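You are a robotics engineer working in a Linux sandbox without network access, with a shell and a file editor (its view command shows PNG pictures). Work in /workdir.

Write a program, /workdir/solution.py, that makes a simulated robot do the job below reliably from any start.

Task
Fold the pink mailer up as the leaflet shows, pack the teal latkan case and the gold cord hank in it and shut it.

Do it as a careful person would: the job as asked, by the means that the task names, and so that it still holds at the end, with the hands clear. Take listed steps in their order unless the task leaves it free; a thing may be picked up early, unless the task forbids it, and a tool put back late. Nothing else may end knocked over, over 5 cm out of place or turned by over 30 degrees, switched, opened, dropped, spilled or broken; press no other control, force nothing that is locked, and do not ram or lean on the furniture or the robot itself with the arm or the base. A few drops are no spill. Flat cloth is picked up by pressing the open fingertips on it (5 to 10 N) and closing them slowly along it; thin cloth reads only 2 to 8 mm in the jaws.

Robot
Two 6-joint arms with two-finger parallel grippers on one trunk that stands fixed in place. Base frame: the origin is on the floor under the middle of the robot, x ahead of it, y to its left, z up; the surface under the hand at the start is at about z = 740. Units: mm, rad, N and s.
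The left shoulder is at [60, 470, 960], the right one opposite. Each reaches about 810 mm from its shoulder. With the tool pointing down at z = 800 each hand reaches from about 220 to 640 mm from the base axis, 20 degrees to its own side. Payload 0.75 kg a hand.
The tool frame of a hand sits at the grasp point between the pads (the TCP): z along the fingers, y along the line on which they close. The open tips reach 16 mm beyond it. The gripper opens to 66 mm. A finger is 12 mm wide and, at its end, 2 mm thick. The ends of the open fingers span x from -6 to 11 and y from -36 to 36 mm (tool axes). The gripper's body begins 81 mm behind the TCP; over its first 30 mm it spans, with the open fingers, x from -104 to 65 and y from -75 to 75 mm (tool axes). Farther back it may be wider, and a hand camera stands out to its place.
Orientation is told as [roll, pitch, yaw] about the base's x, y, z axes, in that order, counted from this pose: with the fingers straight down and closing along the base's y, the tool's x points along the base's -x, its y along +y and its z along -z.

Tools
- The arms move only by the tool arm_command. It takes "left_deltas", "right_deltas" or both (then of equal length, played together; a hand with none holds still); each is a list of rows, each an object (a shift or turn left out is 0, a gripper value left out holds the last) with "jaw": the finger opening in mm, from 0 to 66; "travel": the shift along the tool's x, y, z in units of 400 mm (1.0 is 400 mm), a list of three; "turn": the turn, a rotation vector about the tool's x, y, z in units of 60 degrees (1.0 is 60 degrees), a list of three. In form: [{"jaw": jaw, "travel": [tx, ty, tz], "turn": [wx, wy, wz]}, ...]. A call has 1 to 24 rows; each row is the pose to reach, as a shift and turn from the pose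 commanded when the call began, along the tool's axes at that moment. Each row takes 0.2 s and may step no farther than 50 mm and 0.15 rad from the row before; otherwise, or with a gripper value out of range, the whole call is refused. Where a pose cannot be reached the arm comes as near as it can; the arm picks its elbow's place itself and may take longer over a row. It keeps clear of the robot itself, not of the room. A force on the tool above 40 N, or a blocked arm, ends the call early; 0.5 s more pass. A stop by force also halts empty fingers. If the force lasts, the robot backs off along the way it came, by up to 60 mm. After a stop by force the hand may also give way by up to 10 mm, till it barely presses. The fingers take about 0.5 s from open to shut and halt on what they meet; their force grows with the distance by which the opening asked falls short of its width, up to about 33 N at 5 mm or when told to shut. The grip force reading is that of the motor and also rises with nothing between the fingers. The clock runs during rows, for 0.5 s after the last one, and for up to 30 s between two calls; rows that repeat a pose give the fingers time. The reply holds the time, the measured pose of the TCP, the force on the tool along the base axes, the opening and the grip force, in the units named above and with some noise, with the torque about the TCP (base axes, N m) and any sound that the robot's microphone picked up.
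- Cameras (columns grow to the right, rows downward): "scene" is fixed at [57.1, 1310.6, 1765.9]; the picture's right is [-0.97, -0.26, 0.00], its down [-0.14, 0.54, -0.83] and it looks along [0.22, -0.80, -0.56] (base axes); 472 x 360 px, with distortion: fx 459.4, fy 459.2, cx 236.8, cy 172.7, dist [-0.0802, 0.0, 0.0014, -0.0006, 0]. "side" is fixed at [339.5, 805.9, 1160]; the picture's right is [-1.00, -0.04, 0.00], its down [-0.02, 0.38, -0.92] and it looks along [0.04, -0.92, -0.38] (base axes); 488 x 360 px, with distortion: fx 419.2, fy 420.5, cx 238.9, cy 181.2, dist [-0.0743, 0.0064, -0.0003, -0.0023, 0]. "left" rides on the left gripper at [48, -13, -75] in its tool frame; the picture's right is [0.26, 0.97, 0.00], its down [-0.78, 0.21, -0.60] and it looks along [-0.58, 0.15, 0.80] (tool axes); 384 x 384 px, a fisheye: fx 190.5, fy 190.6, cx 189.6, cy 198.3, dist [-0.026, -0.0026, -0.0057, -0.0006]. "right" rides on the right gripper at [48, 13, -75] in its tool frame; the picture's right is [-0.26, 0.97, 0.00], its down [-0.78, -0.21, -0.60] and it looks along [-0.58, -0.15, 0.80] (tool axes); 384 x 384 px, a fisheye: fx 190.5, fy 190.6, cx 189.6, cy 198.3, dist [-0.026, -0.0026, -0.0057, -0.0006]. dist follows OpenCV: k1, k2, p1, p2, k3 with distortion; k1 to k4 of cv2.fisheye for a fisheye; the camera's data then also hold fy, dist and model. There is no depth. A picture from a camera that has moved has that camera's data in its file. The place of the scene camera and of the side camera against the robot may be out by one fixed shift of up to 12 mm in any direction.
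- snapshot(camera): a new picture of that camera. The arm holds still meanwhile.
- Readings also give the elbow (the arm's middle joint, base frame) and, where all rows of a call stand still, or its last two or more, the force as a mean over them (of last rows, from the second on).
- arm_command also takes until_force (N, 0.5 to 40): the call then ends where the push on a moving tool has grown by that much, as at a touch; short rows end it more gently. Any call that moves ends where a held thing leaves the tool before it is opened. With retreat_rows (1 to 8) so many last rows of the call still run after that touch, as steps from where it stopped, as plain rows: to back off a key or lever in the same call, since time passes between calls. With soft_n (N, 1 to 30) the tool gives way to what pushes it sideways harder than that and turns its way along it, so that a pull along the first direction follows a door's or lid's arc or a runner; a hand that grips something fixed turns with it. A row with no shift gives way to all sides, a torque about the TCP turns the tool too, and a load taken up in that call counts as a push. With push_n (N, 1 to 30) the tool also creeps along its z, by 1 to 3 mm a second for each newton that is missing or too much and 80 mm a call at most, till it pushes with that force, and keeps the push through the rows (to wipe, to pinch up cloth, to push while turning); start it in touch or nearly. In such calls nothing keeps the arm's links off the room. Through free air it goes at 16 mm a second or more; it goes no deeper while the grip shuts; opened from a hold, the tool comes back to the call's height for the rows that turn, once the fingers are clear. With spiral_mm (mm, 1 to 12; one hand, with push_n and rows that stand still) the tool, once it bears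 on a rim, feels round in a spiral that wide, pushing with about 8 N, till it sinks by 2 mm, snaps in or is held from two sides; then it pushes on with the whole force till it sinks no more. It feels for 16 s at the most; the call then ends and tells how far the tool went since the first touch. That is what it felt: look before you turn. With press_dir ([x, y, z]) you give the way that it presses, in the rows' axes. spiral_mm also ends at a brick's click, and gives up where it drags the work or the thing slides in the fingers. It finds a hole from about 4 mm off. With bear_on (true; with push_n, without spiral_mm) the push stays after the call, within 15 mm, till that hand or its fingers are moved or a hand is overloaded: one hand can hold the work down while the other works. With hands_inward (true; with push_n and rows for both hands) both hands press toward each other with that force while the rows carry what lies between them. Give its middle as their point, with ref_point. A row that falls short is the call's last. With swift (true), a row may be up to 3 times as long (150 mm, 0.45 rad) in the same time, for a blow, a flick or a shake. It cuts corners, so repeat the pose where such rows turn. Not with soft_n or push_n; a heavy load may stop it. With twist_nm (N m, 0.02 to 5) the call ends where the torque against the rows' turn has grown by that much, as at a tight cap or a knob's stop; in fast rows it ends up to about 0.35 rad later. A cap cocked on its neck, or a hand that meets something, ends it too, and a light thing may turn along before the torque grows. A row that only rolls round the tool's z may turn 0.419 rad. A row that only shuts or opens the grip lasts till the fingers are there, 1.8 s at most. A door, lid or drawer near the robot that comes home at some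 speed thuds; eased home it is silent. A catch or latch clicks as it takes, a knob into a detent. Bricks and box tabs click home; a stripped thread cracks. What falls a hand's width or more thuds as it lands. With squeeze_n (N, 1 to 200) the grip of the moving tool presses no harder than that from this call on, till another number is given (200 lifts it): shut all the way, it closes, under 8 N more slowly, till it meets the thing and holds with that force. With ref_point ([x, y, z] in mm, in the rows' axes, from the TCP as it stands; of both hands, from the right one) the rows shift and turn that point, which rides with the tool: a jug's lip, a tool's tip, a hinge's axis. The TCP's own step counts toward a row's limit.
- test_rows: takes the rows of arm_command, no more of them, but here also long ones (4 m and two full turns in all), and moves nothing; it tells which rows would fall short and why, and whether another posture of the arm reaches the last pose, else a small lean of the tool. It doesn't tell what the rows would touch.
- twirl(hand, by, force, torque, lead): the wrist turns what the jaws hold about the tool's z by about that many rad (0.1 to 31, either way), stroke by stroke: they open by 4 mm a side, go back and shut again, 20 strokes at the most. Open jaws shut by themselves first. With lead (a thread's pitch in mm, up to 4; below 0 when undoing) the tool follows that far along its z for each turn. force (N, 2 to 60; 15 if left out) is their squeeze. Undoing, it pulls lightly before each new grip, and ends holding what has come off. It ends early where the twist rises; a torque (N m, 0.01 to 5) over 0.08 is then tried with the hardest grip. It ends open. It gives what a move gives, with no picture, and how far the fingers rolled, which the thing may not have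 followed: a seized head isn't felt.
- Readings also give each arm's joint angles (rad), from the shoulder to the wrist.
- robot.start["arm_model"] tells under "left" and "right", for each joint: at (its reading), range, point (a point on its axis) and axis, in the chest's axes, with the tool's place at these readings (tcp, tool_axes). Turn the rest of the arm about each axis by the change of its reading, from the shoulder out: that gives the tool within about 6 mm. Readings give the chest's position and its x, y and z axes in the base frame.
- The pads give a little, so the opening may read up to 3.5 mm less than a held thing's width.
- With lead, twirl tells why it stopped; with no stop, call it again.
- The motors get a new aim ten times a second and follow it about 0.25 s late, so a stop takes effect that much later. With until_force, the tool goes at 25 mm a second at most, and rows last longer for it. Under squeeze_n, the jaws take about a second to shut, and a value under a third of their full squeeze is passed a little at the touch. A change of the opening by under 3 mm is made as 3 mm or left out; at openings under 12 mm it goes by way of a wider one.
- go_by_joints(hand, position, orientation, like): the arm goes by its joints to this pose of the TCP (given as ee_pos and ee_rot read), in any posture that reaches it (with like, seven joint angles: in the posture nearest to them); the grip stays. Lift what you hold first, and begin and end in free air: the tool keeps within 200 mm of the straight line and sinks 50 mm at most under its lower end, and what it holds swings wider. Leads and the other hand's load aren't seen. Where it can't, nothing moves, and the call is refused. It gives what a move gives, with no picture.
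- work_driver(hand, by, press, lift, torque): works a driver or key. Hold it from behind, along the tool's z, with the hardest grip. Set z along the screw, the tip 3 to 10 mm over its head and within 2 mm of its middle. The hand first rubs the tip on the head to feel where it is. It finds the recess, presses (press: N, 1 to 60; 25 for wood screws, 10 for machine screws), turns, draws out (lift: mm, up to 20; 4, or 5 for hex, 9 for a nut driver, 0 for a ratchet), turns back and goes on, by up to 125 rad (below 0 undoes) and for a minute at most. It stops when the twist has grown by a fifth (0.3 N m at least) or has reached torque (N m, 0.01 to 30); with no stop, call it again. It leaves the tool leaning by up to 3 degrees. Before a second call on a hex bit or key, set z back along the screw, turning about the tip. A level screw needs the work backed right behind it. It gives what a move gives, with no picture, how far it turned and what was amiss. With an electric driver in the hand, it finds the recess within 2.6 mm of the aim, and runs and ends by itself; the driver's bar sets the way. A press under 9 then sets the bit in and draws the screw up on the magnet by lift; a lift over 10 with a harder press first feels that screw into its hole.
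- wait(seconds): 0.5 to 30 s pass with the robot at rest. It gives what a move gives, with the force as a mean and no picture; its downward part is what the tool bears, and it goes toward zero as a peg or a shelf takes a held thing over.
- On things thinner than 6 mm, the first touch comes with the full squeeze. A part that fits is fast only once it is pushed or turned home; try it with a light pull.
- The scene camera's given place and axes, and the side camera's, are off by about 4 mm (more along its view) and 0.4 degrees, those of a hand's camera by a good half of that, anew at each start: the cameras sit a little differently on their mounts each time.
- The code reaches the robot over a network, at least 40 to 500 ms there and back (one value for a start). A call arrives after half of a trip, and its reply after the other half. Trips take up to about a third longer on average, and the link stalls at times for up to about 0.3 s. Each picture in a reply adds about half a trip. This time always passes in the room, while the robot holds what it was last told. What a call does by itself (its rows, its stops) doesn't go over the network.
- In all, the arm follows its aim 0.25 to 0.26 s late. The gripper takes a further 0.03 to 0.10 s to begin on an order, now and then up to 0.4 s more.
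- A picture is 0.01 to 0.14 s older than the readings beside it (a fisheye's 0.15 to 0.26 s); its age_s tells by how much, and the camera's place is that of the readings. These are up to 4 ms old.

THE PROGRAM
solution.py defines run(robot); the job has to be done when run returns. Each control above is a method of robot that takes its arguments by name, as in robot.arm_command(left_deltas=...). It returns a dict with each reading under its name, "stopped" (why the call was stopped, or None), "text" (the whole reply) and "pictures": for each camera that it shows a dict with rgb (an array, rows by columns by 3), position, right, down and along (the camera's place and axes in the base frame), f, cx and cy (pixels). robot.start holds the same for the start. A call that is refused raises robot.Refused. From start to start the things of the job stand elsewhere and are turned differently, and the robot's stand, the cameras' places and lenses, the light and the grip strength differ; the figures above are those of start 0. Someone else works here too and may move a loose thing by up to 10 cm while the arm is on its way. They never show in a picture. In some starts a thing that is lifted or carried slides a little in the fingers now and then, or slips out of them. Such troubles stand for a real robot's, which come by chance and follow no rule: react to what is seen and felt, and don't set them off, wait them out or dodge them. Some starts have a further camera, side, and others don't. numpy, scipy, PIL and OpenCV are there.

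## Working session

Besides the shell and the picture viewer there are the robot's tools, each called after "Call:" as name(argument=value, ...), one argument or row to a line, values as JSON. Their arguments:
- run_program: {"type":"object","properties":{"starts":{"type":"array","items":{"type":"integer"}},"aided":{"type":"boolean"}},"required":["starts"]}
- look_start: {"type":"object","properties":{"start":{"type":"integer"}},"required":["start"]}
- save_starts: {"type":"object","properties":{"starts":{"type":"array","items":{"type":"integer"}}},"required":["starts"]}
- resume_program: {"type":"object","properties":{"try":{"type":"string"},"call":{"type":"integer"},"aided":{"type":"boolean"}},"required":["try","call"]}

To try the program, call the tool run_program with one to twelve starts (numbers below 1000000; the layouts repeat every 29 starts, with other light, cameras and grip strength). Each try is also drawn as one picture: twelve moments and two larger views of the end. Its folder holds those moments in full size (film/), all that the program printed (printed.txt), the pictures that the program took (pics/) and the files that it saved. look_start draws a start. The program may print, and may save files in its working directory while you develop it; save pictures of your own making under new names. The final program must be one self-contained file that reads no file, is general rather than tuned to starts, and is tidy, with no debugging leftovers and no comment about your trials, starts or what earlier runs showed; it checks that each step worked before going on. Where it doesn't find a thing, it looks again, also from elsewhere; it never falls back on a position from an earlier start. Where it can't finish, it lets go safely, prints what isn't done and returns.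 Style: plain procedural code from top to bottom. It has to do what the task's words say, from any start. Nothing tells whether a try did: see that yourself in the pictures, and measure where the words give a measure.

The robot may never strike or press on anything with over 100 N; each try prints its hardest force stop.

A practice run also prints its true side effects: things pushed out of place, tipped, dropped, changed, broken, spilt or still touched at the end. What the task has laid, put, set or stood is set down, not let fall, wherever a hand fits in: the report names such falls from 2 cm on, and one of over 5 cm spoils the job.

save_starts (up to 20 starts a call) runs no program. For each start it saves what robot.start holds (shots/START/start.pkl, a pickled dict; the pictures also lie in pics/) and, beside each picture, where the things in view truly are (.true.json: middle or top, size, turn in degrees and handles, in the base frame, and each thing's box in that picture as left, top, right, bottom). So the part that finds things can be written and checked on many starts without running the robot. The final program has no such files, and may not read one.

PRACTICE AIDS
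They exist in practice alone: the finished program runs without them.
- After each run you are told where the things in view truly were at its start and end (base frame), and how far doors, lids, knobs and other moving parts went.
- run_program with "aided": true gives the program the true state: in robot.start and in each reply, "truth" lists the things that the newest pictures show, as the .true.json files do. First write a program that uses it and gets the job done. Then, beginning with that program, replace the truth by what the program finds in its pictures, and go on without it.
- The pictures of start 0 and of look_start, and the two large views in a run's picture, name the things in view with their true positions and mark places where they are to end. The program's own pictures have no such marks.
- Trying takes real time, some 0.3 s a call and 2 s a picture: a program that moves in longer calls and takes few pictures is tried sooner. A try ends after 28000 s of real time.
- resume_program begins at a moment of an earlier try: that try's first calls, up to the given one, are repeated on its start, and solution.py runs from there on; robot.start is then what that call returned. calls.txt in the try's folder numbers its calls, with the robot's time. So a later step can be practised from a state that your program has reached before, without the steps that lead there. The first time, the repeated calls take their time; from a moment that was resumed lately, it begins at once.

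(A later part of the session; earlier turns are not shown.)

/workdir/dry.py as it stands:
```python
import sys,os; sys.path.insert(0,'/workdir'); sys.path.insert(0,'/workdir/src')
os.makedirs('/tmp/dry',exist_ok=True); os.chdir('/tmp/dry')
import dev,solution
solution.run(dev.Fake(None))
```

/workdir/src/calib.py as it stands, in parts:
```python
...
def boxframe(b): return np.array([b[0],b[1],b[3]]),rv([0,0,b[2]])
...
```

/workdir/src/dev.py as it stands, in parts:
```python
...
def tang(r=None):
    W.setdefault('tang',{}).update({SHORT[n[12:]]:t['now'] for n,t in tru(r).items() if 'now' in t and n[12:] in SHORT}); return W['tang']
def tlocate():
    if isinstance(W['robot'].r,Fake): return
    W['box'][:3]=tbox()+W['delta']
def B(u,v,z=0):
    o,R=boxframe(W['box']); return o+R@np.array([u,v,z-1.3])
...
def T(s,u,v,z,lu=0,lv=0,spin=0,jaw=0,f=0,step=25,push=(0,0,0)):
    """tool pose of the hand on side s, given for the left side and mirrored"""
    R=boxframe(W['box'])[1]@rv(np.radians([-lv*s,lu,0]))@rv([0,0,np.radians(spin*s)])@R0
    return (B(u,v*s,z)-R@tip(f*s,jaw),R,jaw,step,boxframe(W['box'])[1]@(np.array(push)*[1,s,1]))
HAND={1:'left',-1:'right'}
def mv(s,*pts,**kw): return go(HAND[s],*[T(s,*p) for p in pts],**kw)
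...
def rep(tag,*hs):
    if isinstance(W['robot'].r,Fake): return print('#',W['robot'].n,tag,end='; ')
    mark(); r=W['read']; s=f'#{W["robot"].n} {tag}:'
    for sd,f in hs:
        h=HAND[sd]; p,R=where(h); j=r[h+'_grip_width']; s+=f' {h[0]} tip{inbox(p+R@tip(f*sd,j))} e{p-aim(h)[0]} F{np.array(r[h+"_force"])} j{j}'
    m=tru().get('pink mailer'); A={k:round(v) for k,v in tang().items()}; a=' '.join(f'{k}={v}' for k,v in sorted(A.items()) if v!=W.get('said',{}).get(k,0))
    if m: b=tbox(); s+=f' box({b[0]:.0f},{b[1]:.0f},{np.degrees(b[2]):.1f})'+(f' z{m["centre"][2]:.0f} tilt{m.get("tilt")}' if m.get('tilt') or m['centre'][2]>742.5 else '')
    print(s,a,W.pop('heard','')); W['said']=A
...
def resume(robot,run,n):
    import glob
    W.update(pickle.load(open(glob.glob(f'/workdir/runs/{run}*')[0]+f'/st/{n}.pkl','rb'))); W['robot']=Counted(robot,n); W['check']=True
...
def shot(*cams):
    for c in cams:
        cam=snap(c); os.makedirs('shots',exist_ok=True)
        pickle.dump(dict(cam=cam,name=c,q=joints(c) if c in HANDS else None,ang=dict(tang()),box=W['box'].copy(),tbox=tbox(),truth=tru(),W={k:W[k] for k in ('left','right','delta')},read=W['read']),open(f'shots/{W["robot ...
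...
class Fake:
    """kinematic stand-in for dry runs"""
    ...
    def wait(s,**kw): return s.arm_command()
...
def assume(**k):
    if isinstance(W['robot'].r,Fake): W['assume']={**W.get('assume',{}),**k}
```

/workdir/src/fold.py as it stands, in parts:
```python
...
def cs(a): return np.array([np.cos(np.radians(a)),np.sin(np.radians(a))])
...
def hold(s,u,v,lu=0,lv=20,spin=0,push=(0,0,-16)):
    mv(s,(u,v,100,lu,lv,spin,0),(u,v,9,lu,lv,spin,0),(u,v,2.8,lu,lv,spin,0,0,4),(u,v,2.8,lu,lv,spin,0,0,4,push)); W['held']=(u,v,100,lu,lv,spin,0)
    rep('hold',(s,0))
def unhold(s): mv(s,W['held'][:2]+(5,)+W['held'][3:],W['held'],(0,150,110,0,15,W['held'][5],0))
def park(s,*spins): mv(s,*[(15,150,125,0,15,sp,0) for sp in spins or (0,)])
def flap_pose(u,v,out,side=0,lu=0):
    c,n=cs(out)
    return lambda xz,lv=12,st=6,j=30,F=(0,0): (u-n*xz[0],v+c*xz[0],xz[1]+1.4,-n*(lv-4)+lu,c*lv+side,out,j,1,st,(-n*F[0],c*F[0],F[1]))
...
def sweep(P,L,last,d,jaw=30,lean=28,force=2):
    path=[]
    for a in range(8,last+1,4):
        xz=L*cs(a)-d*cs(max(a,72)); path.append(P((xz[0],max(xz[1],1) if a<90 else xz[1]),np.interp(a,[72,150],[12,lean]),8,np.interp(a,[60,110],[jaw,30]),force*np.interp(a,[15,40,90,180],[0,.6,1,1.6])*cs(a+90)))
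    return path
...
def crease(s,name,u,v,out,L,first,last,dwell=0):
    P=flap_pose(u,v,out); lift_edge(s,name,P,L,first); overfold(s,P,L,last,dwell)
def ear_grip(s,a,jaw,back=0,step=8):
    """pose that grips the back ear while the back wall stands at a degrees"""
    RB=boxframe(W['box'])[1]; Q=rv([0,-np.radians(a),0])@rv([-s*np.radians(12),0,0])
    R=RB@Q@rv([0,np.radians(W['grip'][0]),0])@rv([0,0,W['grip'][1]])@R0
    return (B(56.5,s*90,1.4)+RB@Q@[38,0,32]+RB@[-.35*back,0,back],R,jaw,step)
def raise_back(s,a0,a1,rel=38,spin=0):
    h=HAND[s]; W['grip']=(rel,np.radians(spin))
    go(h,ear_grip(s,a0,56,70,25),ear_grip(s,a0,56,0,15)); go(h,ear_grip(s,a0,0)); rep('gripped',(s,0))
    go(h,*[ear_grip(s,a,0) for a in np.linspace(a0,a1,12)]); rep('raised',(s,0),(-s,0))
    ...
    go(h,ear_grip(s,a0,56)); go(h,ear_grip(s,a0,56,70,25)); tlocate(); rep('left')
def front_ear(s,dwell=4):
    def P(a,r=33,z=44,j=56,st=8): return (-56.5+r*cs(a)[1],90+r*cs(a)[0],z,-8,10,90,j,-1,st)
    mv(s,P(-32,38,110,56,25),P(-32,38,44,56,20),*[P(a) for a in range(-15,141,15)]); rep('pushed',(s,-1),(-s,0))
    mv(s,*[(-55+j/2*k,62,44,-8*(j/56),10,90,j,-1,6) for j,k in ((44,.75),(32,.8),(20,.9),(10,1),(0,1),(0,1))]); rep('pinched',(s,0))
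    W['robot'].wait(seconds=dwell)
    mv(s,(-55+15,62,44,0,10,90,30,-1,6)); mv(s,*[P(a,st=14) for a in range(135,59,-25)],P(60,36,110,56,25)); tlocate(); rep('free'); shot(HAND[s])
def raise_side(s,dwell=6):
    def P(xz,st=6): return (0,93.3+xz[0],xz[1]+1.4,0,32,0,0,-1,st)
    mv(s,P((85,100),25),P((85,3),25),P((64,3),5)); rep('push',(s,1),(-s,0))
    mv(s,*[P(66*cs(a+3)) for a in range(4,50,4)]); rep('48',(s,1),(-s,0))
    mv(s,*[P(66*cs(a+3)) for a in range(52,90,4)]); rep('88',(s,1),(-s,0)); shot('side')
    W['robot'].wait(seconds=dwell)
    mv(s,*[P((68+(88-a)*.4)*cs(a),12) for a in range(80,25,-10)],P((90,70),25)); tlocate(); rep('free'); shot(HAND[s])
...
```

```bash
cd /workdir && cat > solution.py <<'E'
import sys; sys.path.insert(0,'/workdir/src')
from fold import *
def run(robot):
    resume(robot,'024',62)
    mv(-1,(17,26,10,0,17,0,0)); mv(-1,(17,37,10,0,20,0,0),(17,37,2.8,0,20,0,0,0,4),(17,37,2.8,0,20,0,0,0,4,(-4,0,-22)))
    P=flap_pose(-56.5,42,90,18)
    path=sweep(P,62,132,21,66,18,4)
    mv(1,*path[::2],path[-1]); rep('sweep',(1,1),(-1,0))
    for t in (1,1,2,4):
        for i in range(t): W["robot"].wait(seconds=20)
        rep('held',(1,1))
        mv(1,*[p[:8]+(14,) for p in path[:10:-4]]); W["robot"].wait(seconds=2); rep('free')
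        if t<4: mv(1,*path[14::2],path[-1])
    W["robot"].wait(seconds=30); rep('later')
    mv(1,P((66)*cs(55),12,14),P((50,100),12,25)); tlocate(); rep('free'); shot('left','side'); assume(front=85)
    if tang()['front']<70 and not isinstance(robot,Fake): return
    unhold(-1); hold(-1,18,30,5); front_ear(1); assume(fearL=92); unhold(-1); park(1,0); park(-1,0,90)
    hold(1,18,30,5); front_ear(-1); assume(fearR=92); unhold(1); park(-1,0); shot('left','right','side')
E
python3 dry.py | grep near
```

```text
(no output)
```

Call:
resume_program(
  try="024_start18",
  call=62,
  aided=true,
)

```text
start 18: the program ran to its end; ended at 476 s after 51 calls; force stops 0; side effects: none; picture: runs/025_start18/film.png
truly, at the start (base frame, mm): pink mailer middle [314.0, 49.0, 741.0], turned -91.0 degrees; teal latkan case middle [396.0, 345.0, 749.0], turned 25.0 degrees; pink mailer inside top [318.0, 49.0, 743.0], turned -91.0 degrees; gold cord hank middle [410.0, -287.0, 748.0], turned -156.0 degrees; pink mailer left back ear middle [404.0, 162.0, 741.0], turned to 0.0 degrees (shut 90.0, open 0.0); pink mailer left outer wall middle [317.0, 174.0, 741.0], turned to -0.0 degrees (shut 90.0, open 0.0); pink mailer left wall top middle [318.0, 209.0, 741.0], turned to 0.0 degrees (shut 90.0, open 0.0); pink mailer left inner wall middle [319.0, 243.0, 741.0], turned to 0.0 degrees (shut 90.0, open 0.0); pink mailer left lid wing middle [492.0, 150.0, 741.0], turned to 0.0 degrees (shut 90.0, open 0.0); pink mailer back wall middle [402.0, 47.0, 741.0], turned to -0.0 degrees (shut 90.0, open 0.0); pink mailer left front ear middle [231.0, 166.0, 741.0], turned to -0.0 degrees (shut 90.0, open 0.0); pink mailer lid middle [489.0, 45.0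, 741.0], turned to -0.0 degrees (shut 90.0, open 0.0); pink mailer right outer wall middle [311.0, -76.0, 741.0], turned to -0.0 degrees (shut 90.0, open 0.0); pink mailer right wall top middle [310.0, -111.0, 741.0], turned to 0.0 degrees (shut 90.0, open 0.0); pink mailer right front ear middle [225.0, -64.0, 741.0], turned to -0.0 degrees (shut 90.0, open 0.0); pink mailer right inner wall middle [309.0, -145.0, 741.0], turned to 0.0 degrees (shut 90.0, open 0.0)
truly, at the end (base frame, mm): pink mailer middle [375.0, 0.0, 742.0], turned -93.0 degrees; teal latkan case middle [396.0, 345.0, 749.0], turned 25.0 degrees; pink mailer inside top [379.0, 0.0, 743.0], turned -93.0 degrees; gold cord hank middle [410.0, -287.0, 748.0], turned -156.0 degrees; pink mailer left front ear middle [323.0, 118.0, 772.0], turned to 0.4 degrees (shut 90.0, open 0.0); pink mailer left wall top middle [384.0, 160.0, 742.0], turned to 1.2 degrees (shut 90.0, open 0.0); pink mailer left outer wall middle [382.0, 125.0, 742.0], turned to 0.3 degrees (shut 90.0, open 0.0); pink mailer left inner wall middle [386.0, 194.0, 743.0], turned to -0.0 degrees (shut 90.0, open 0.0); pink mailer left back ear middle [450.0, 85.0, 778.0], turned to 91.6 degrees (shut 90.0, open 0.0); pink mailer right back ear middle [440.0, -97.0, 778.0], turned to 83.0 degrees (shut 90.0, open 0.0); pink mailer right front ear middle [310.0, -111.0, 772.0], turned to 1.3 degrees (shut 90.0, open 0.0); pink mailer right wall top middle [366.0, -159.0, 742.0], turned to 1.2 degrees (shut 90.0, open 0.0); pink mailer right outer wall middle [368.0, -125.0, 742.0], turned to 0.0 degrees (shut 90.0, open 0.0); pink mailer right inner wall middle [364.0, -194.0, 742.0], turned to 0.0 degrees (shut 90.0, open 0.0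); pink mailer right lid wing middle [528.0, -114.0, 801.0], turned to 0.0 degrees (shut 90.0, open 0.0); pink mailer left lid wing middle [539.0, 96.0, 801.0], turned to 0.0 degrees (shut 90.0, open 0.0)
truly, parts that move: pink mailer left back ear turns from 90 (shut) to 0 (open) degrees: 0 at the start, 0 to 91.6 on the way, 91.6 at the end; pink mailer left outer wall turns from 90 (shut) to 0 (open) degrees: -0 at the start, -0 to 0.3 on the way, 0.3 at the end; pink mailer left wall top turns from 90 (shut) to 0 (open) degrees: 0 at the start, 0 to 1.3 on the way, 1.2 at the end; pink mailer left inner wall turns from 90 (shut) to 0 (open) degrees: 0 at the start, 0 to 0 on the way, -0 at the end; pink mailer left lid wing turns from 90 (shut) to 0 (open) degrees: 0 at the start, 0 to 0 on the way, 0 at the end; pink mailer back wall turns from 90 (shut) to 0 (open) degrees: -0 at the start, -0 to 30.5 on the way, 30.3 at the end; pink mailer left front ear turns from 90 (shut) to 0 (open) degrees: -0 at the start, -17.6 to 6.1 on the way, 0.4 at the end; pink mailer lid turns from 90 (shut) to 0 (open) degrees: -0 at the start, -0.3 to -0 on the way, -0.3 at the end
#65 sweep: l tip[-29.8  40.   31.6] e[-0.1 -1.9 -0.2] F[-8.9  4.7  7.8] j31.2 r tip[ 17.6 -39.    2.3] e[ 0.5 -1.9 -0.4] F[10.6  4.9 23.3] j0.0 box(376,0,-2.1) fearL=-4 fearR=-4 front=137 
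#66 held: l tip[-27.5  39.3  30.5] e[ 2.3 -2.5 -1.3] F[-7.4  1.9  6.2] j31.5 box(376,0,-2.1) fearL=-12 fearR=-12 front=141 
#68 free: box(376,0,-2.1) fearL=0 fearR=0 front=84 
#70 held: l tip[-26.4  41.5  30.6] e[ 3.1 -0.5 -1.1] F[-7.1  4.8  6.9] j30.9 box(376,-0,-2.2) fearL=-13 fearR=-13 front=141 
#72 free: box(375,-0,-2.5) fearL=-1 fearR=-1 front=84 
#75 held: l tip[-25.9  42.   29.9] e[ 3.4  0.1 -1.9] F[-6.7  4.   7.3] j30.6 box(375,-1,-2.5) fearL=-18 fearR=-18 front=143 
#77 free: box(375,-1,-2.5) fearL=-6 fearR=-6 front=85 
#82 held: l tip[-25.6  41.8  29.9] e[ 3.6 -0.2 -1.8] F[-5.3  1.3  6. ] j30.6 box(374,-1,-2.8) fearL=-17 fearR=-17 front=142 
#84 free: box(374,-1,-2.8) fearL=-6 fearR=-6 front=85 
#85 later: box(374,-1,-2.8)  
#86 free: box(374,-1,-2.8) front=80 
#90 hold: r tip[ 15.  -30.5   3. ] e[-3.  -0.3  0.2] F[ 0.3  1.9 21.2] j0.0 box(373,1,-3.1)  
#92 pushed: l tip[-34.9  66.   44.6] e[-1.7 -0.6  0.5] F[-3.6  4.1  1.8] j55.8 r tip[ 15.2 -30.7   2.9] e[-2.9 -0.6  0.1] F[ 0.8  0.2 22.9] j0.0 box(373,1,-3.2) fearL=0 front=123 topL=1 
#93 pinched: l tip[-56.3  61.3  42.5] e[-1.3 -0.7 -1.5] F[-4.   4.6  0.6] j0.0 box(373,1,-3.2) front=102 
#96 free: box(374,1,-3.4) fearL=1 front=85 
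#101 hold: l tip[14.9 30.1  3.2] e[-3.   0.2  0.4] F[ 0.3 -0.5 25.9] j0.0 box(374,0,-3.4)  
#103 pushed: r tip[-34.4 -66.4  43.5] e[-0.9  0.4 -0.4] F[-3.2 -5.1  1.8] j55.5 l tip[14.9 31.1  3.4] e[-3.   1.1  0.6] F[-0.4  1.5 23. ] j0.0 box(374,0,-3.4) fearL=0 fearR=1 front=119 topR=1 
#104 pinched: r tip[-55.4 -62.   42.3] e[-0.4  0.1 -1.7] F[-4.3 -4.1  1. ] j0.0 box(374,0,-3.4) front=98 
#107 free: box(375,0,-3.2) front=85
```

```bash
cd /workdir && cat > solution.py <<'E'
import sys; sys.path.insert(0,'/workdir/src')
from fold import *
def run(robot):
    resume(robot,'025',88); assume(front=85)
    unhold(-1); hold(-1,-23,30,0,20,0,(0,0,-20)); front_ear(1); assume(fearL=92); unhold(-1); park(1,0); park(-1,0,90)
    if tang()['fearL']<70 and not isinstance(robot,Fake): return
    hold(1,-23,30,0,20,0,(0,0,-20)); front_ear(-1); assume(fearR=92); unhold(1); park(-1,0); shot('left','right','side')
    for s in (1,-1):
        k='L' if s>0 else 'R'
        park(s); hold(-s,10,-20,4,12,0,(0,-3,-18)); crease(s,'inner'+k,10,160,0,63,64,180); unhold(-s); assume(**{'inner'+k:76,'top'+k:9})
E
python3 dry.py | grep near
```

```text
   near at #120 of 32 rows: {'hands rail': (11, 31)}
   near at #122 of 11 rows: {'hands rail': (11, 0)}
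   near at #131 of 32 rows: {'hands rail': (11, 31)}
   near at #133 of 11 rows: {'hands rail': (11, 0)}
```

Call:
resume_program(
  try="025_start18",
  call=88,
  aided=true,
)

```text
start 18: the program crashed; ended at 417 s after 4 calls; force stops 1, the hardest at 40 N; side effects: order box is still touched; order box left front ear is still touched; picture: runs/026_start18/film.png
truly, at the start (base frame, mm): pink mailer middle [314.0, 49.0, 741.0], turned -91.0 degrees; teal latkan case middle [396.0, 345.0, 749.0], turned 25.0 degrees; pink mailer inside top [318.0, 49.0, 743.0], turned -91.0 degrees; gold cord hank middle [410.0, -287.0, 748.0], turned -156.0 degrees; pink mailer left back ear middle [404.0, 162.0, 741.0], turned to 0.0 degrees (shut 90.0, open 0.0); pink mailer left outer wall middle [317.0, 174.0, 741.0], turned to -0.0 degrees (shut 90.0, open 0.0); pink mailer left wall top middle [318.0, 209.0, 741.0], turned to 0.0 degrees (shut 90.0, open 0.0); pink mailer left inner wall middle [319.0, 243.0, 741.0], turned to 0.0 degrees (shut 90.0, open 0.0); pink mailer left lid wing middle [492.0, 150.0, 741.0], turned to 0.0 degrees (shut 90.0, open 0.0); pink mailer back wall middle [402.0, 47.0, 741.0], turned to -0.0 degrees (shut 90.0, open 0.0); pink mailer left front ear middle [231.0, 166.0, 741.0], turned to -0.0 degrees (shut 90.0, open 0.0); pink mailer lid middle [489.0, 45.0, 741.0], turned to -0.0 degrees (shut 90.0, open 0.0); pink mailer right outer wall middle [311.0, -76.0, 741.0], turned to -0.0 degrees (shut 90.0, open 0.0); pink mailer right wall top middle [310.0, -111.0, 741.0], turned to 0.0 degrees (shut 90.0, open 0.0); pink mailer right front ear middle [225.0, -64.0, 741.0], turned to -0.0 degrees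 (shut 90.0, open 0.0); pink mailer right inner wall middle [309.0, -145.0, 741.0], turned to 0.0 degrees (shut 90.0, open 0.0)
truly, at the end (base frame, mm): pink mailer middle [389.0, -16.0, 741.0], turned -105.0 degrees; teal latkan case middle [396.0, 345.0, 749.0], turned 25.0 degrees; pink mailer inside top [393.0, -17.0, 743.0], turned -105.0 degrees; gold cord hank middle [410.0, -287.0, 748.0], turned -156.0 degrees; pink mailer left front ear middle [381.0, 99.0, 771.0], turned to 39.4 degrees (shut 90.0, open 0.0); pink mailer front wall middle [337.0, -2.0, 773.0], turned to 93.7 degrees (shut 90.0, open 0.0); pink mailer right front ear middle [304.0, -112.0, 772.0], turned to -5.5 degrees (shut 90.0, open 0.0); pink mailer right outer wall middle [356.0, -137.0, 742.0], turned to 0.1 degrees (shut 90.0, open 0.0); pink mailer left outer wall middle [423.0, 104.0, 741.0], turned to -0.0 degrees (shut 90.0, open 0.0); pink mailer right back ear middle [432.0, -124.0, 778.0], turned to 83.0 degrees (shut 90.0, open 0.0); pink mailer left wall top middle [432.0, 138.0, 742.0], turned to 0.5 degrees (shut 90.0, open 0.0); pink mailer back wall middle [470.0, -39.0, 758.0], turned to 30.4 degrees (shut 90.0, open 0.0); pink mailer right wall top middle [347.0, -170.0, 742.0], turned to 0.1 degrees (shut 90.0, open 0.0); pink mailer left inner wall middle [441.0, 171.0, 742.0], turned to -0.0 degrees (shut 90.0, open 0.0); pink mailer left back ear middle [481.0, 51.0, 778.0], turned to 91.6 degrees (shut 90.0, open 0.0); pink mailer right inner wall middle [338.0, -203.0, 742.0], turned to 0.0 degrees (shut 90.0, open 0.0)
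truly, parts that move: pink mailer left back ear turns from 90 (shut) to 0 (open) degrees: 0 at the start, 0 to 91.6 on the way, 91.6 at the end; pink mailer left outer wall turns from 90 (shut) to 0 (open) degrees: -0 at the start, -0 to -0 on the way, -0 at the end; pink mailer left wall top turns from 90 (shut) to 0 (open) degrees: 0 at the start, 0 to 0.5 on the way, 0.5 at the end; pink mailer left inner wall turns from 90 (shut) to 0 (open) degrees: 0 at the start, 0 to 0 on the way, -0 at the end; pink mailer left lid wing turns from 90 (shut) to 0 (open) degrees: 0 at the start, 0 to 0 on the way, 0 at the end; pink mailer back wall turns from 90 (shut) to 0 (open) degrees: -0 at the start, -0 to 30.5 on the way, 30.4 at the end; pink mailer left front ear turns from 90 (shut) to 0 (open) degrees: -0 at the start, -17.6 to 39.4 on the way, 39.4 at the end; pink mailer lid turns from 90 (shut) to 0 (open) degrees: -0 at the start, -0.3 to -0 on the way, -0.3 at the end
#90 hold: r tip[-26.  -30.2   2.8] e[-3.  -0.1  0. ] F[ 1.9  5.4 19.6] j0.0 box(374,1,-3.4)  
STOPPED stopped in row 14 (left hand): the force on the tool passed its limit at 40 N (the readings are from after the stop); the commanded pose is now the measured one
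Traceback (most recent call last):
  File "solution.py", line 5, in run
    unhold(-1); hold(-1,-23,30,0,20,0,(0,0,-20)); front_ear(1); assume(fearL=92); unhold(-1); park(1,0); park(-1,0,90)
                                                  ~~~~~~~~~^^^
  File "/workdir/src/fold.py", line 51, in front_ear
    mv(s,P(-32,38,110,56,25),P(-32,38,44,56,20),*[P(a) for a in range(-15,141,15)]); rep('pushed',(s,-1),(-s,0))
    ~~^^^^^^^^^^^^^^^^^^^^^^^^^^^^^^^^^^^^^^^^^^^^^^^^^^^^^^^^^^^^^^^^^^^^^^^^^^^^^
  File "/workdir/src/dev.py", line 32, in mv
    def mv(s,*pts,**kw): return go(HAND[s],*[T(s,*p) for p in pts],**kw)
                                ~~^^^^^^^^^^^^^^^^^^^^^^^^^^^^^^^^^^^^^^
  File "/workdir/src/motion.py", line 63, in go
    def go(h,*pts,step=25,**kw): return play({h:route(h,pts,step)},**kw)
                                        ~~~~^^^^^^^^^^^^^^^^^^^^^^^^^^^^
  File "/workdir/src/motion.py", line 52, in play
    raise Stopped(r['stopped'])
motion.Stopped: stopped in row 14 (left hand): the force on the tool passed its limit at 40 N (the readings are from after the stop); the commanded pose is now the measured one
```

```bash
cd /workdir && cat > solution.py <<'E'
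import sys; sys.path.insert(0,'/workdir/src')
from fold import *
def run(robot):
    resume(robot,'025',88); assume(front=85); unhold(-1)
    for s in (1,-1):
        k='L' if s>0 else 'R'
        park(s,90); hold(-s,-20,30,0,20,0,(0,0,-20)); mv(-s,(-20,30,2.8,-17,20,0,0,0,4,(-2,0,-20))); rep('leaned',(-s,0)); assume(front=78); shot('side')
        front_ear(s); assume(**{'fear'+k:92}); mv(-s,(-20,30,2.8,0,20,0,0,0,4,(0,0,-10))); unhold(-s); park(s,0); assume(front=85)
        if tang()['fear'+k]<70 and not isinstance(robot,Fake): return
    shot('left','right','side')
    for s in (1,-1):
        k='L' if s>0 else 'R'
        park(s); hold(-s,10,-20,4,12,0,(0,-3,-18)); crease(s,'inner'+k,10,160,0,63,64,180); unhold(-s); assume(**{'inner'+k:76,'top'+k:9})
E
python3 - <<'E'
s=open('/workdir/src/fold.py').read()
a=s.index('def front_ear'); b=s.index('def raise_side')
new='''def front_ear(s,dwell=3):
    def P(a,r=33,z=44,j=56,st=9): return (-62+r*cs(a)[1],90+r*cs(a)[0],z,-8,10,90,j,-1,st)
    mv(s,P(-32,38,110,56,25),P(-32,38,44,56,20),*[P(a) for a in range(-15,46,15)]); rep('45',(s,-1),(-s,0))
    mv(s,*[P(a) for a in range(60,141,15)]); rep('pushed',(s,-1),(-s,0))
    mv(s,*[(-62+j/2*k,62,44,-8,10,90,j,-1,6) for j,k in ((44,.75),(32,.8),(20,.9),(10,1),(0,1),(0,1))]); rep('pinched',(s,0))
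    W['robot'].wait(seconds=dwell)
    mv(s,(-62+15,62,44,-8,10,90,30,-1,6)); mv(s,*[P(a,st=14) for a in range(135,59,-25)],P(60,36,110,56,25)); tlocate(); rep('free'); shot(HAND[s])
'''
open('/workdir/src/fold.py','w').write(s[:a]+new+s[b:])
E
python3 dry.py | grep near
```

```text
   near at #92 of 3 rows: {'r fing-front': (-9, 2)}
   near at #101 of 3 rows: {'r eye-front': (4, 0)}
   near at #106 of 3 rows: {'l q4': (0.28, 2), 'l fing-front': (-9, 2)}
   near at #115 of 3 rows: {'l eye-front': (4, 0)}
   near at #127 of 32 rows: {'hands rail': (11, 31)}
   near at #129 of 11 rows: {'hands rail': (11, 0)}
   near at #138 of 32 rows: {'hands rail': (11, 31)}
   near at #140 of 11 rows: {'hands rail': (11, 0)}
```

Call:
resume_program(
  try="025_start18",
  call=88,
  aided=true,
)

```text
start 18: the program ran to its end; ended at 550 s after 54 calls; force stops 0; side effects: none; picture: runs/027_start18/film.png
truly, at the start (base frame, mm): pink mailer middle [314.0, 49.0, 741.0], turned -91.0 degrees; teal latkan case middle [396.0, 345.0, 749.0], turned 25.0 degrees; pink mailer inside top [318.0, 49.0, 743.0], turned -91.0 degrees; gold cord hank middle [410.0, -287.0, 748.0], turned -156.0 degrees; pink mailer left back ear middle [404.0, 162.0, 741.0], turned to 0.0 degrees (shut 90.0, open 0.0); pink mailer left outer wall middle [317.0, 174.0, 741.0], turned to -0.0 degrees (shut 90.0, open 0.0); pink mailer left wall top middle [318.0, 209.0, 741.0], turned to 0.0 degrees (shut 90.0, open 0.0); pink mailer left inner wall middle [319.0, 243.0, 741.0], turned to 0.0 degrees (shut 90.0, open 0.0); pink mailer left lid wing middle [492.0, 150.0, 741.0], turned to 0.0 degrees (shut 90.0, open 0.0); pink mailer back wall middle [402.0, 47.0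, 741.0], turned to -0.0 degrees (shut 90.0, open 0.0); pink mailer left front ear middle [231.0, 166.0, 741.0], turned to -0.0 degrees (shut 90.0, open 0.0); pink mailer lid middle [489.0, 45.0, 741.0], turned to -0.0 degrees (shut 90.0, open 0.0); pink mailer right outer wall middle [311.0, -76.0, 741.0], turned to -0.0 degrees (shut 90.0, open 0.0); pink mailer right wall top middle [310.0, -111.0, 741.0], turned to 0.0 degrees (shut 90.0, open 0.0); pink mailer right front ear middle [225.0, -64.0, 741.0], turned to -0.0 degrees (shut 90.0, open 0.0); pink mailer right inner wall middle [309.0, -145.0, 741.0], turned to 0.0 degrees (shut 90.0, open 0.0)
truly, at the end (base frame, mm): pink mailer middle [371.0, 0.0, 742.0], turned -93.0 degrees; teal latkan case middle [396.0, 345.0, 749.0], turned 25.0 degrees; pink mailer inside top [374.0, -1.0, 743.0], turned -93.0 degrees; gold cord hank middle [410.0, -287.0, 748.0], turned -156.0 degrees; pink mailer left inner wall middle [379.0, 160.0, 774.0], turned to 84.1 degrees (shut 90.0, open 0.0); pink mailer right inner wall middle [362.0, -163.0, 774.0], turned to 81.0 degrees (shut 90.0, open 0.0); pink mailer left front ear middle [337.0, 87.0, 776.0], turned to 100.3 degrees (shut 90.0, open 0.0); pink mailer left wall top middle [379.0, 159.0, 742.0], turned to 10.3 degrees (shut 90.0, open 0.0); pink mailer right wall top middle [362.0, -160.0, 742.0], turned to 9.4 degrees (shut 90.0, open 0.0); pink mailer left outer wall middle [377.0, 124.0, 742.0], turned to 0.0 degrees (shut 90.0, open 0.0); pink mailer left back ear middle [445.0, 85.0, 778.0], turned to 91.6 degrees (shut 90.0, open 0.0); pink mailer right outer wall middle [364.0, -125.0, 742.0], turned to 0.1 degrees (shut 90.0, open 0.0); pink mailer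 right back ear middle [436.0, -97.0, 778.0], turned to 83.1 degrees (shut 90.0, open 0.0); pink mailer right front ear middle [328.0, -84.0, 776.0], turned to 100.1 degrees (shut 90.0, open 0.0); pink mailer left lid wing middle [535.0, 96.0, 801.0], turned to 0.0 degrees (shut 90.0, open 0.0); pink mailer right lid wing middle [524.0, -114.0, 801.0], turned to 0.0 degrees (shut 90.0, open 0.0)
truly, parts that move: pink mailer left back ear turns from 90 (shut) to 0 (open) degrees: 0 at the start, 0 to 91.6 on the way, 91.6 at the end; pink mailer left outer wall turns from 90 (shut) to 0 (open) degrees: -0 at the start, -0 to 6.9 on the way, 0 at the end; pink mailer left wall top turns from 90 (shut) to 0 (open) degrees: 0 at the start, -0.7 to 25.8 on the way, 10.3 at the end; pink mailer left inner wall turns from 90 (shut) to 0 (open) degrees: 0 at the start, 0 to 154.1 on the way, 84.1 at the end; pink mailer left lid wing turns from 90 (shut) to 0 (open) degrees: 0 at the start, 0 to 0 on the way, 0 at the end; pink mailer back wall turns from 90 (shut) to 0 (open) degrees: -0 at the start, -0 to 30.4 on the way, 30.2 at the end; pink mailer left front ear turns from 90 (shut) to 0 (open) degrees: -0 at the start, -5.5 to 172 on the way, 100.3 at the end; pink mailer lid turns from 90 (shut) to 0 (open) degrees: -0 at the start, -0.3 to -0 on the way, -0.3 at the end
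-62.7  62.2  41.9] e[-0.6  0.1 -2. ] F[-1.5  0.5 -7.9] j7.5 box(372,0,-4.0) fearL=172 front=80 
#99 free: box(370,2,-2.7) fearL=100 front=73 

   near at #101 of 3 rows: {'r eye-front': (4, 0)}
#105 hold: l tip[-21.4  30.3   3. ] e[-1.5  0.3  0.2] F[ 3.9 -4.8 23.3] j0.0 box(370,0,-2.7)  

   near at #106 of 3 rows: {'l q4': (0.27, 2), 'l eye-front': (1, 2)}
#106 leaned: l tip[-22.7  30.6   5.5] e[-2.6  0.6  2.7] F[ 2.1 -0.3 17.8] j0.0 box(370,0,-2.7)  
#108 45: r tip[ -39.5 -113.9   43.5] e[-0.5 -0.5 -0.3] F[-3.6 -4.   1.8] j55.5 l tip[-22.4  30.9   5. ] e[-2.3  1.   2.2] F[ 2.3 -3.  16.5] j0.0 box(370,0,-2.7) fearR=60 front=80 
#109 pushed: r tip[-36.9 -67.1  44. ] e[ 1.8 -0.2 -0.1] F[-1.5 -4.9  0.8] j55.8 l tip[-23.1  30.1   5.6] e[-3.1  0.2  2.7] F[ 3.4 -3.2 15.7] j0.0 box(370,0,-2.7) fearR=140 front=78 
#110 pinched: r tip[-60.9 -61.7  42.5] e[ 1.2  0.3 -1.5] F[-0.5  0.2 -7.5] j6.9 box(370,0,-2.8) fearR=172 front=80 
#113 free: box(369,0,-3.1) fearR=100 front=78 
#122 hold: r tip[ 7.  20.5  2.4] e[-2.9  0.7 -0.4] F[-1.1 -3.6 29.2] j0.0 box(370,0,-3.1)  
#123 push: l tip[ 11.2 224.3   0.5] e[1.4 2.1 0.7] F[-4.4 14.1 -0.4] j32.1 r tip[ 7.6 20.9  3. ] e[-2.4  1.1  0.2] F[-1.1 -5.5 27.9] j0.0 box(370,0,-2.9)  
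#124 lifted: l tip[ 11.2 189.3  56.9] e[1.2 1.2 2.5] F[-3.7  5.4  2.7] j30.6 r tip[ 7.6 20.9  3. ] e[-2.4  1.1  0.2] F[-0.3 -2.  24.3] j0.0 box(370,0,-3.1) innerL=57 topL=9 
#125 free: box(370,0,-3.1) innerL=19 topL=-1 

   near at #127 of 32 rows: {'hands rail': (11, 31)}
#128 over: l tip[ 12.3 114.2   7. ] e[ 2.1 -0.4  5.6] F[-7.8  9.  12.9] j30.0 r tip[ 6.7 20.7  2.4] e[-2.5  0.9 -0.4] F[ 0.2 -1.3 23.3] j0.0 box(370,0,-3.1) innerL=154 topL=26 

   near at #129 of 11 rows: {'hands rail': (11, 0)}
#129 free: box(370,0,-3.1) innerL=84 topL=10 
#133 hold: l tip[  5.3 -21.3   2.7] e[-4.7 -1.1 -0.1] F[ 1.1  0.7 28.8] j0.0 box(370,-0,-2.8)  
#134 push: r tip[  10.6 -221.8    0.2] e[ 0.6 -0.2  0.3] F[-3.2 -8.3 -1.1] j31.2 l tip[  5.9 -21.4   3.5] e[-4.1 -1.2  0.7] F[-0.3  3.4 30. ] j0.0 box(370,-0,-2.7)  
#135 lifted: r tip[   9.5 -188.7   56.1] e[-0.5 -0.6  1.7] F[-4.7 -7.   5.4] j30.6 l tip[  5.8 -21.2   3. ] e[-4.3 -1.   0.2] F[ 0.   1.  25.9] j0.0 box(370,-0,-2.8) innerR=49 topR=14 
#136 free: box(370,-0,-2.7) innerR=16 topR=2 
#139 over: r tip[  11.4 -113.1    6.2] e[1.4 1.4 4.8] F[-7.9 -9.2 15.5] j30.0 l tip[  5.1 -20.6   3. ] e[-4.1 -1.1  0.2] F[ 0.1  1.6 24.2] j0.0 box(370,-0,-2.7) innerR=154 topR=26 
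#140 free: box(370,-0,-2.7) innerR=81 topR=9
```

```bash
cd /workdir && tail -3 runs/027_start18/calls.txt && python3 - <<'E'
s=open('/workdir/src/fold.py').read()
a=s.index('def ear_grip'); b=s.index('def raise_back')
new='''def ear_grip(s,a,jaw,back=0,step=8,push=(0,0,0)):
    """pose that grips the back ear while the back wall stands at a degrees"""
    RB=boxframe(W['box'])[1]; Q=rv([0,-np.radians(a),0])@rv([-s*np.radians(12),0,0])
    R=RB@Q@rv([0,np.radians(W['grip'][0]),0])@rv([0,0,W['grip'][1]*s])@R0
    return (B(56.5,s*90,1.4)+RB@Q@[38,0,32]+RB@[-.35*back,0,back],R,jaw,step,RB@push)
'''
s=s[:a]+new+s[b:]
a=s.index('def raise_side')
new='''def raise_side(s,dwell=8):
    def P(xz,st=6,F=(0,0)): return (0,93.3+xz[0],xz[1]+1.4,0,32,0,0,-1,st,(0,*F))
    mv(s,P((85,100),25),P((85,3),25),P((64,3),5,(-4,0))); rep('push',(s,1),(-s,0))
    mv(s,*[P(66*cs(a+3),6,-np.interp(a,[20,50],[5,0])*cs(a)+2*cs(a+90)) for a in range(4,50,4)]); rep('48',(s,1),(-s,0))
    mv(s,*[P(66*cs(a+3),6,2*cs(a+90)) for a in range(52,90,4)]); rep('88',(s,1),(-s,0)); shot('side')
    W['robot'].wait(seconds=dwell)
    mv(s,*[P((68+(88-a)*.4)*cs(a),12) for a in range(80,25,-10)],P((90,70),25)); tlocate(); rep('free'); shot(HAND[s])
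def roll_side(s,a0,u=0,spin=0,lu=0):
    f=1 if spin==0 else -1
    def P(xz,lv,jaw,st=6): return (u,93.3+xz[0],xz[1]+1.4,lu,lv,spin,jaw,f,st)
    def L(a,r): return r*cs(a)+2*cs(a-90)
    st=L(a0,46)+[3,-3]
    mv(s,P(st+[45,70],45,50,25),P(st+40*cs(45),45,50,25),P(st,45,50,8)); rep('straddle',(s,1)); shot('side')
    mv(s,*[P(L(a,46),45,50) for a in np.linspace(a0+4,90,10)]); rep('upright',(s,1),(-s,0)); shot('side')
    mv(s,*[P((1,z),lv,j) for z,lv,j in ((45,38,52),(43,30,52),(41,22,51),(38,15,47),(35,10,41),(32,6,34),(29,3,27),(27,0,20))]); rep('down',(s,1),(-s,0)); shot('side')
    mv(s,*[P((1,27),0,j) for j in (14,8,4,4,4)]); rep('pinch',(s,1),(-s,0)); shot('side',HAND[s])
'''
open('/workdir/src/fold.py','w').write(s[:a]+new)
E
cat > solution.py <<'E'
import sys; sys.path.insert(0,'/workdir/src')
from fold import *
def run(robot):
    resume(robot,'027',142)
    park(1); hold(-1,0,-10,0,12,0,(0,-2,-18)); raise_side(1); assume(outerL=54); unhold(-1)
    park(1,0,-90,-179); park(-1,0,-90,-179)
    hold(1,-15,25,-8,12,-179,(0,0,-14)); raise_back(-1,30,90,52,-179); assume(back=88); shot('side')
    go('right',ear_grip(-1,90,0,0,8,(0,0,-8))); mv(1,(-15,25,5,-8,12,-179,0),(-15,30,110,-8,12,-179,0),(-15,150,125,-8,25,-179,0)); rep('off',(-1,0))
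    roll_side(1,54,-5,-179,-10)
E
python3 dry.py | grep near
```

```text
140 544.7 s arm_command
141 545.2 s snapshot
142 549.5 s arm_command
   near at #157 of 15 rows: {'l rail-innerL': (-3, 14)}
   near at #160 of 12 rows: {'hands rail': (3, 11)}
   near at #162 of 2 rows: {'hands rail': (3, 1)}
   near at #163 of 13 rows: {'hands rail': (4, 2), 'l rail-innerL': (-2, 0)}Traceback (most recent call last):
  File "/workdir/dry.py", line 4, in <module>
    solution.run(dev.Fake(None))
    ~~~~~~~~~~~~^^^^^^^^^^^^^^^^
  File "/workdir/solution.py", line 9, in run
    roll_side(1,54,-5,-179,-10)
    ~~~~~~~~~^^^^^^^^^^^^^^^^^^
  File "/workdir/src/fold.py", line 68, in roll_side
    mv(s,P(st+[45,70],45,50,25),P(st+40*cs(45),45,50,25),P(st,45,50,8)); rep('straddle',(s,1)); shot('side')
    ~~^^^^^^^^^^^^^^^^^^^^^^^^^^^^^^^^^^^^^^^^^^^^^^^^^^^^^^^^^^^^^^^^^
  File "/workdir/src/dev.py", line 32, in mv
    def mv(s,*pts,**kw): return go(HAND[s],*[T(s,*p) for p in pts],**kw)
                                ~~^^^^^^^^^^^^^^^^^^^^^^^^^^^^^^^^^^^^^^
  File "/workdir/src/motion.py", line 63, in go
    def go(h,*pts,step=25,**kw): return play({h:route(h,pts,step)},**kw)
                                        ~~~~^^^^^^^^^^^^^^^^^^^^^^^^^^^^
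  File "/workdir/src/motion.py", line 33, in play
    C={h:rows_for(h,list(p)+[p[-1]]*(n-len(p))) for h,p in paths.items()}
         ~~~~~~~~^^^^^^^^^^^^^^^^^^^^^^^^^^^^^^
  File "/workdir/src/motion.py", line 25, in rows_for
    if e>1e-3 or (q<a['rng'][:,0]+.02).any() or (q>a['rng'][:,1]-.02).any() or q[2]<.3: raise RuntimeError(f'{h} cannot reach {p.round()} {q.round(2)} {e}')
                                                                                        ^^^^^^^^^^^^^^^^^^^^^^^^^^^^^^^^^^^^^^^^^^^^^^^^^^^^^^^^^^^^^^^^^^^^
RuntimeError: left cannot reach [351. 161. 880.] [ 0.7  0.2  2.1  0.7  0.5 -3.1] 6.286178970938868e-08
```

```bash
cd /workdir && cat > reach.py <<'E'
import sys,os; sys.path.insert(0,'/workdir/src'); os.makedirs('/tmp/dry',exist_ok=True); os.chdir('/tmp/dry')
from fold import *
resume(Fake(None),'027',142)
def Q(s,*p,box=None):
    if box is not None: W['box'][:3]=box
    h=HAND[s]; a=W[h]; q=a['q'].copy(); sp=p[5]
    for t in np.linspace(0,1,10): P=T(s,p[0],p[1],p[2],p[3]*t,p[4]*t,sp*t,*p[6:]); q,e=ik(a,P[0],P[1],q)
    return np.round(q,2).tolist(),round(e,3)
if __name__=='__main__':
  print(W['left']['rng'],W['box'])
  for y in (0,-60):
    for lv in (45,35,20,0):
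      for lu,sp in ((-10,-179),(0,-179),(-15,0)): print(y,lv,lu,sp,Q(1,-5,93+lv*.7,45,lu,lv,sp,50,-1 if sp else 1,box=[370,y,0]))
E
python3 reach.py
```

```text
[[-3.1  3.1]
 [-1.8  1.2]
 [ 0.   3.1]
 [-3.1  3.1]
 [-1.8  2.2]
 [-3.1  3.1]] [362.8   2.1  -0.  743.2]
0 45 -10 -179 ([0.67, 0.43, 2.14, 1.79, 0.48, -4.1], np.float64(0.0))
0 45 0 -179 ([0.61, 0.48, 2.03, 1.41, 0.63, -3.72], np.float64(0.0))
0 45 -15 0 ([0.69, 0.42, 2.18, 2.03, 0.45, -1.22], np.float64(0.0))
0 35 -10 -179 ([0.75, 0.42, 2.04, 1.24, 0.33, -3.5], np.float64(0.0))
0 35 0 -179 ([0.69, 0.47, 1.93, 1.0, 0.55, -3.26], np.float64(0.0))
0 35 -15 0 ([0.78, 0.41, 2.08, 1.48, 0.24, -0.62], np.float64(0.0))
0 20 -10 -179 ([0.87, 0.48, 1.84, 0.21, 0.45, -2.43], np.float64(0.0))
0 20 0 -179 ([0.8, 0.53, 1.73, 0.39, 0.67, -2.61], np.float64(0.0))
0 20 -15 0 ([0.89, 0.46, 1.88, 0.04, 0.36, 0.86], np.float64(0.0))
0 0 -10 -179 ([0.99, 0.65, 1.49, -0.19, 0.91, -2.03], np.float64(0.0))
0 0 0 -179 ([0.92, 0.71, 1.37, -0.0, 1.07, -2.2], np.float64(0.0))
0 0 -15 0 ([1.01, 0.64, 1.53, -0.29, 0.85, 1.19], np.float64(0.0))
-60 45 -10 -179 ([0.79, 0.51, 1.98, 1.74, 0.4, -3.93], np.float64(0.0))
-60 45 0 -179 ([0.73, 0.55, 1.87, 1.37, 0.57, -3.55], np.float64(0.0))
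-60 45 -15 0 ([0.82, 0.5, 2.01, 2.01, 0.35, -1.09], np.float64(0.0))
-60 35 -10 -179 ([0.86, 0.52, 1.86, 0.97, 0.31, -3.14], np.float64(0.0))
-60 35 0 -179 ([0.79, 0.57, 1.75, 0.89, 0.54, -3.04], np.float64(0.0))
-60 35 -15 0 ([0.89, 0.51, 1.89, 1.06, 0.2, -0.11], np.float64(0.0))
-60 20 -10 -179 ([0.95, 0.59, 1.62, 0.11, 0.54, -2.26], np.float64(0.0))
-60 20 0 -179 ([0.89, 0.65, 1.5, 0.32, 0.74, -2.45], np.float64(0.0))
-60 20 -15 0 ([0.98, 0.58, 1.66, -0.05, 0.47, 1.01], np.float64(0.0))
-60 0 -10 -179 ([1.05, 0.81, 1.18, -0.17, 1.07, -2.0], np.float64(0.0))
-60 0 0 -179 ([0.99, 0.88, 1.03, -0.0, 1.23, -2.13], np.float64(0.0))
-60 0 -15 0 ([1.07, 0.8, 1.23, -0.27, 1.01, 1.2], np.float64(0.0))
```

```bash
cd /workdir && python3 - <<'E'
s=open('/workdir/src/fold.py').read()
a=s.index('def roll_side')
new='''def roll_side(s,a0,u=-24,lu=-15):
    def P(xz,lv,jaw,st=6,F=0): return (u,93.3+xz[0],xz[1]+1.4,np.interp(lv,[20,40],[lu,0]),lv,0,jaw,1,st,(0,-F,0))
    def L(a,r): return r*cs(a)+2*cs(a-90)
    st=L(a0,46)+[3,-3]
    mv(s,P(st+[45,70],45,50,25),P(st+40*cs(45),45,50,25),P(st,45,50,8)); rep('straddle',(s,1)); shot('side')
    mv(s,*[P(L(a,46),45,50,6,3*(a-a0)/(90-a0)) for a in np.linspace(a0+4,90,10)]); rep('upright',(s,1),(-s,0)); shot('side')
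    mv(s,*[P((1.5,z),lv,j,6,2) for z,lv,j in ((45,38,52),(43,30,52),(41,22,51),(38,15,47))]); rep('half',(s,1),(-s,0))
    mv(s,*[P((1.5,z),lv,j,6,2) for z,lv,j in ((35,10,41),(32,6,34),(29,3,27),(27,0,20))]); rep('down',(s,1),(-s,0)); shot('side')
    mv(s,*[P((1.5,27),0,j) for j in (14,8,4,4,4)]); rep('pinch',(s,1),(-s,0)); shot('side',HAND[s])
'''
open('/workdir/src/fold.py','w').write(s[:a]+new)
E
cat > solution.py <<'E'
import sys; sys.path.insert(0,'/workdir/src')
from fold import *
def run(robot):
    resume(robot,'027',142)
    park(1); hold(-1,0,-10,0,12,0,(0,-2,-18)); raise_side(1); assume(outerL=54); unhold(-1)
    park(-1,0,-90,-179); mv(1,(-15,130,150,0,5,0,0),(-15,50,130,0,0,0,0))
    hold(1,-20,50,0,0,0,(0,0,-14)); mv(1,(-20,50,2.8,-17,2,0,0,0,4,(-2,0,-14))); raise_back(-1,30,90,52,-179); assume(back=88); shot('side')
    go('right',ear_grip(-1,90,0,0,8,(0,0,-8))); mv(1,(-18,50,8,-17,2,0,0),(-18,50,120,-17,2,0,0),(-25,170,135,-10,15,0,0)); rep('off',(-1,0))
    roll_side(1,54)
E
python3 dry.py | grep near
```

```text
   near at #157 of 3 rows: {'l fing-front': (0, 2)}
   near at #160 of 12 rows: {'hands rail': (10, 11)}
   near at #162 of 2 rows: {'hands rail': (10, 0)}
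   near at #163 of 13 rows: {'hands rail': (9, 0)}
   near at #166 of 11 rows: {'l d405-wingL': (0, 10)}
   near at #168 of 8 rows: {'l d405-wingL': (-2, 0)}
   near at #169 of 4 rows: {'l fing-innerL': (-5, 3)}
   near at #171 of 5 rows: {'l fing-innerL': (-5, 4)}
```

```bash
cd /workdir && sed -i "s/np.interp(lv,\[20,40\],\[lu,0\])/np.interp(lv,[15,33],[lu,-11])/; s/def roll_side(s,a0,u=-24,lu=-15)/def roll_side(s,a0,u=-28,lu=-15)/" src/fold.py && python3 dry.py | grep near
```

```text
   near at #157 of 3 rows: {'l fing-front': (0, 2)}
   near at #160 of 12 rows: {'hands rail': (10, 11)}
   near at #162 of 2 rows: {'hands rail': (10, 0)}
   near at #163 of 13 rows: {'hands rail': (9, 0)}
   near at #168 of 8 rows: {'l q4': (0.27, 3), 'l fing-innerL': (0, 7)}
   near at #169 of 4 rows: {'l fing-innerL': (-4, 3)}
   near at #171 of 5 rows: {'l fing-innerL': (-4, 4)}
```

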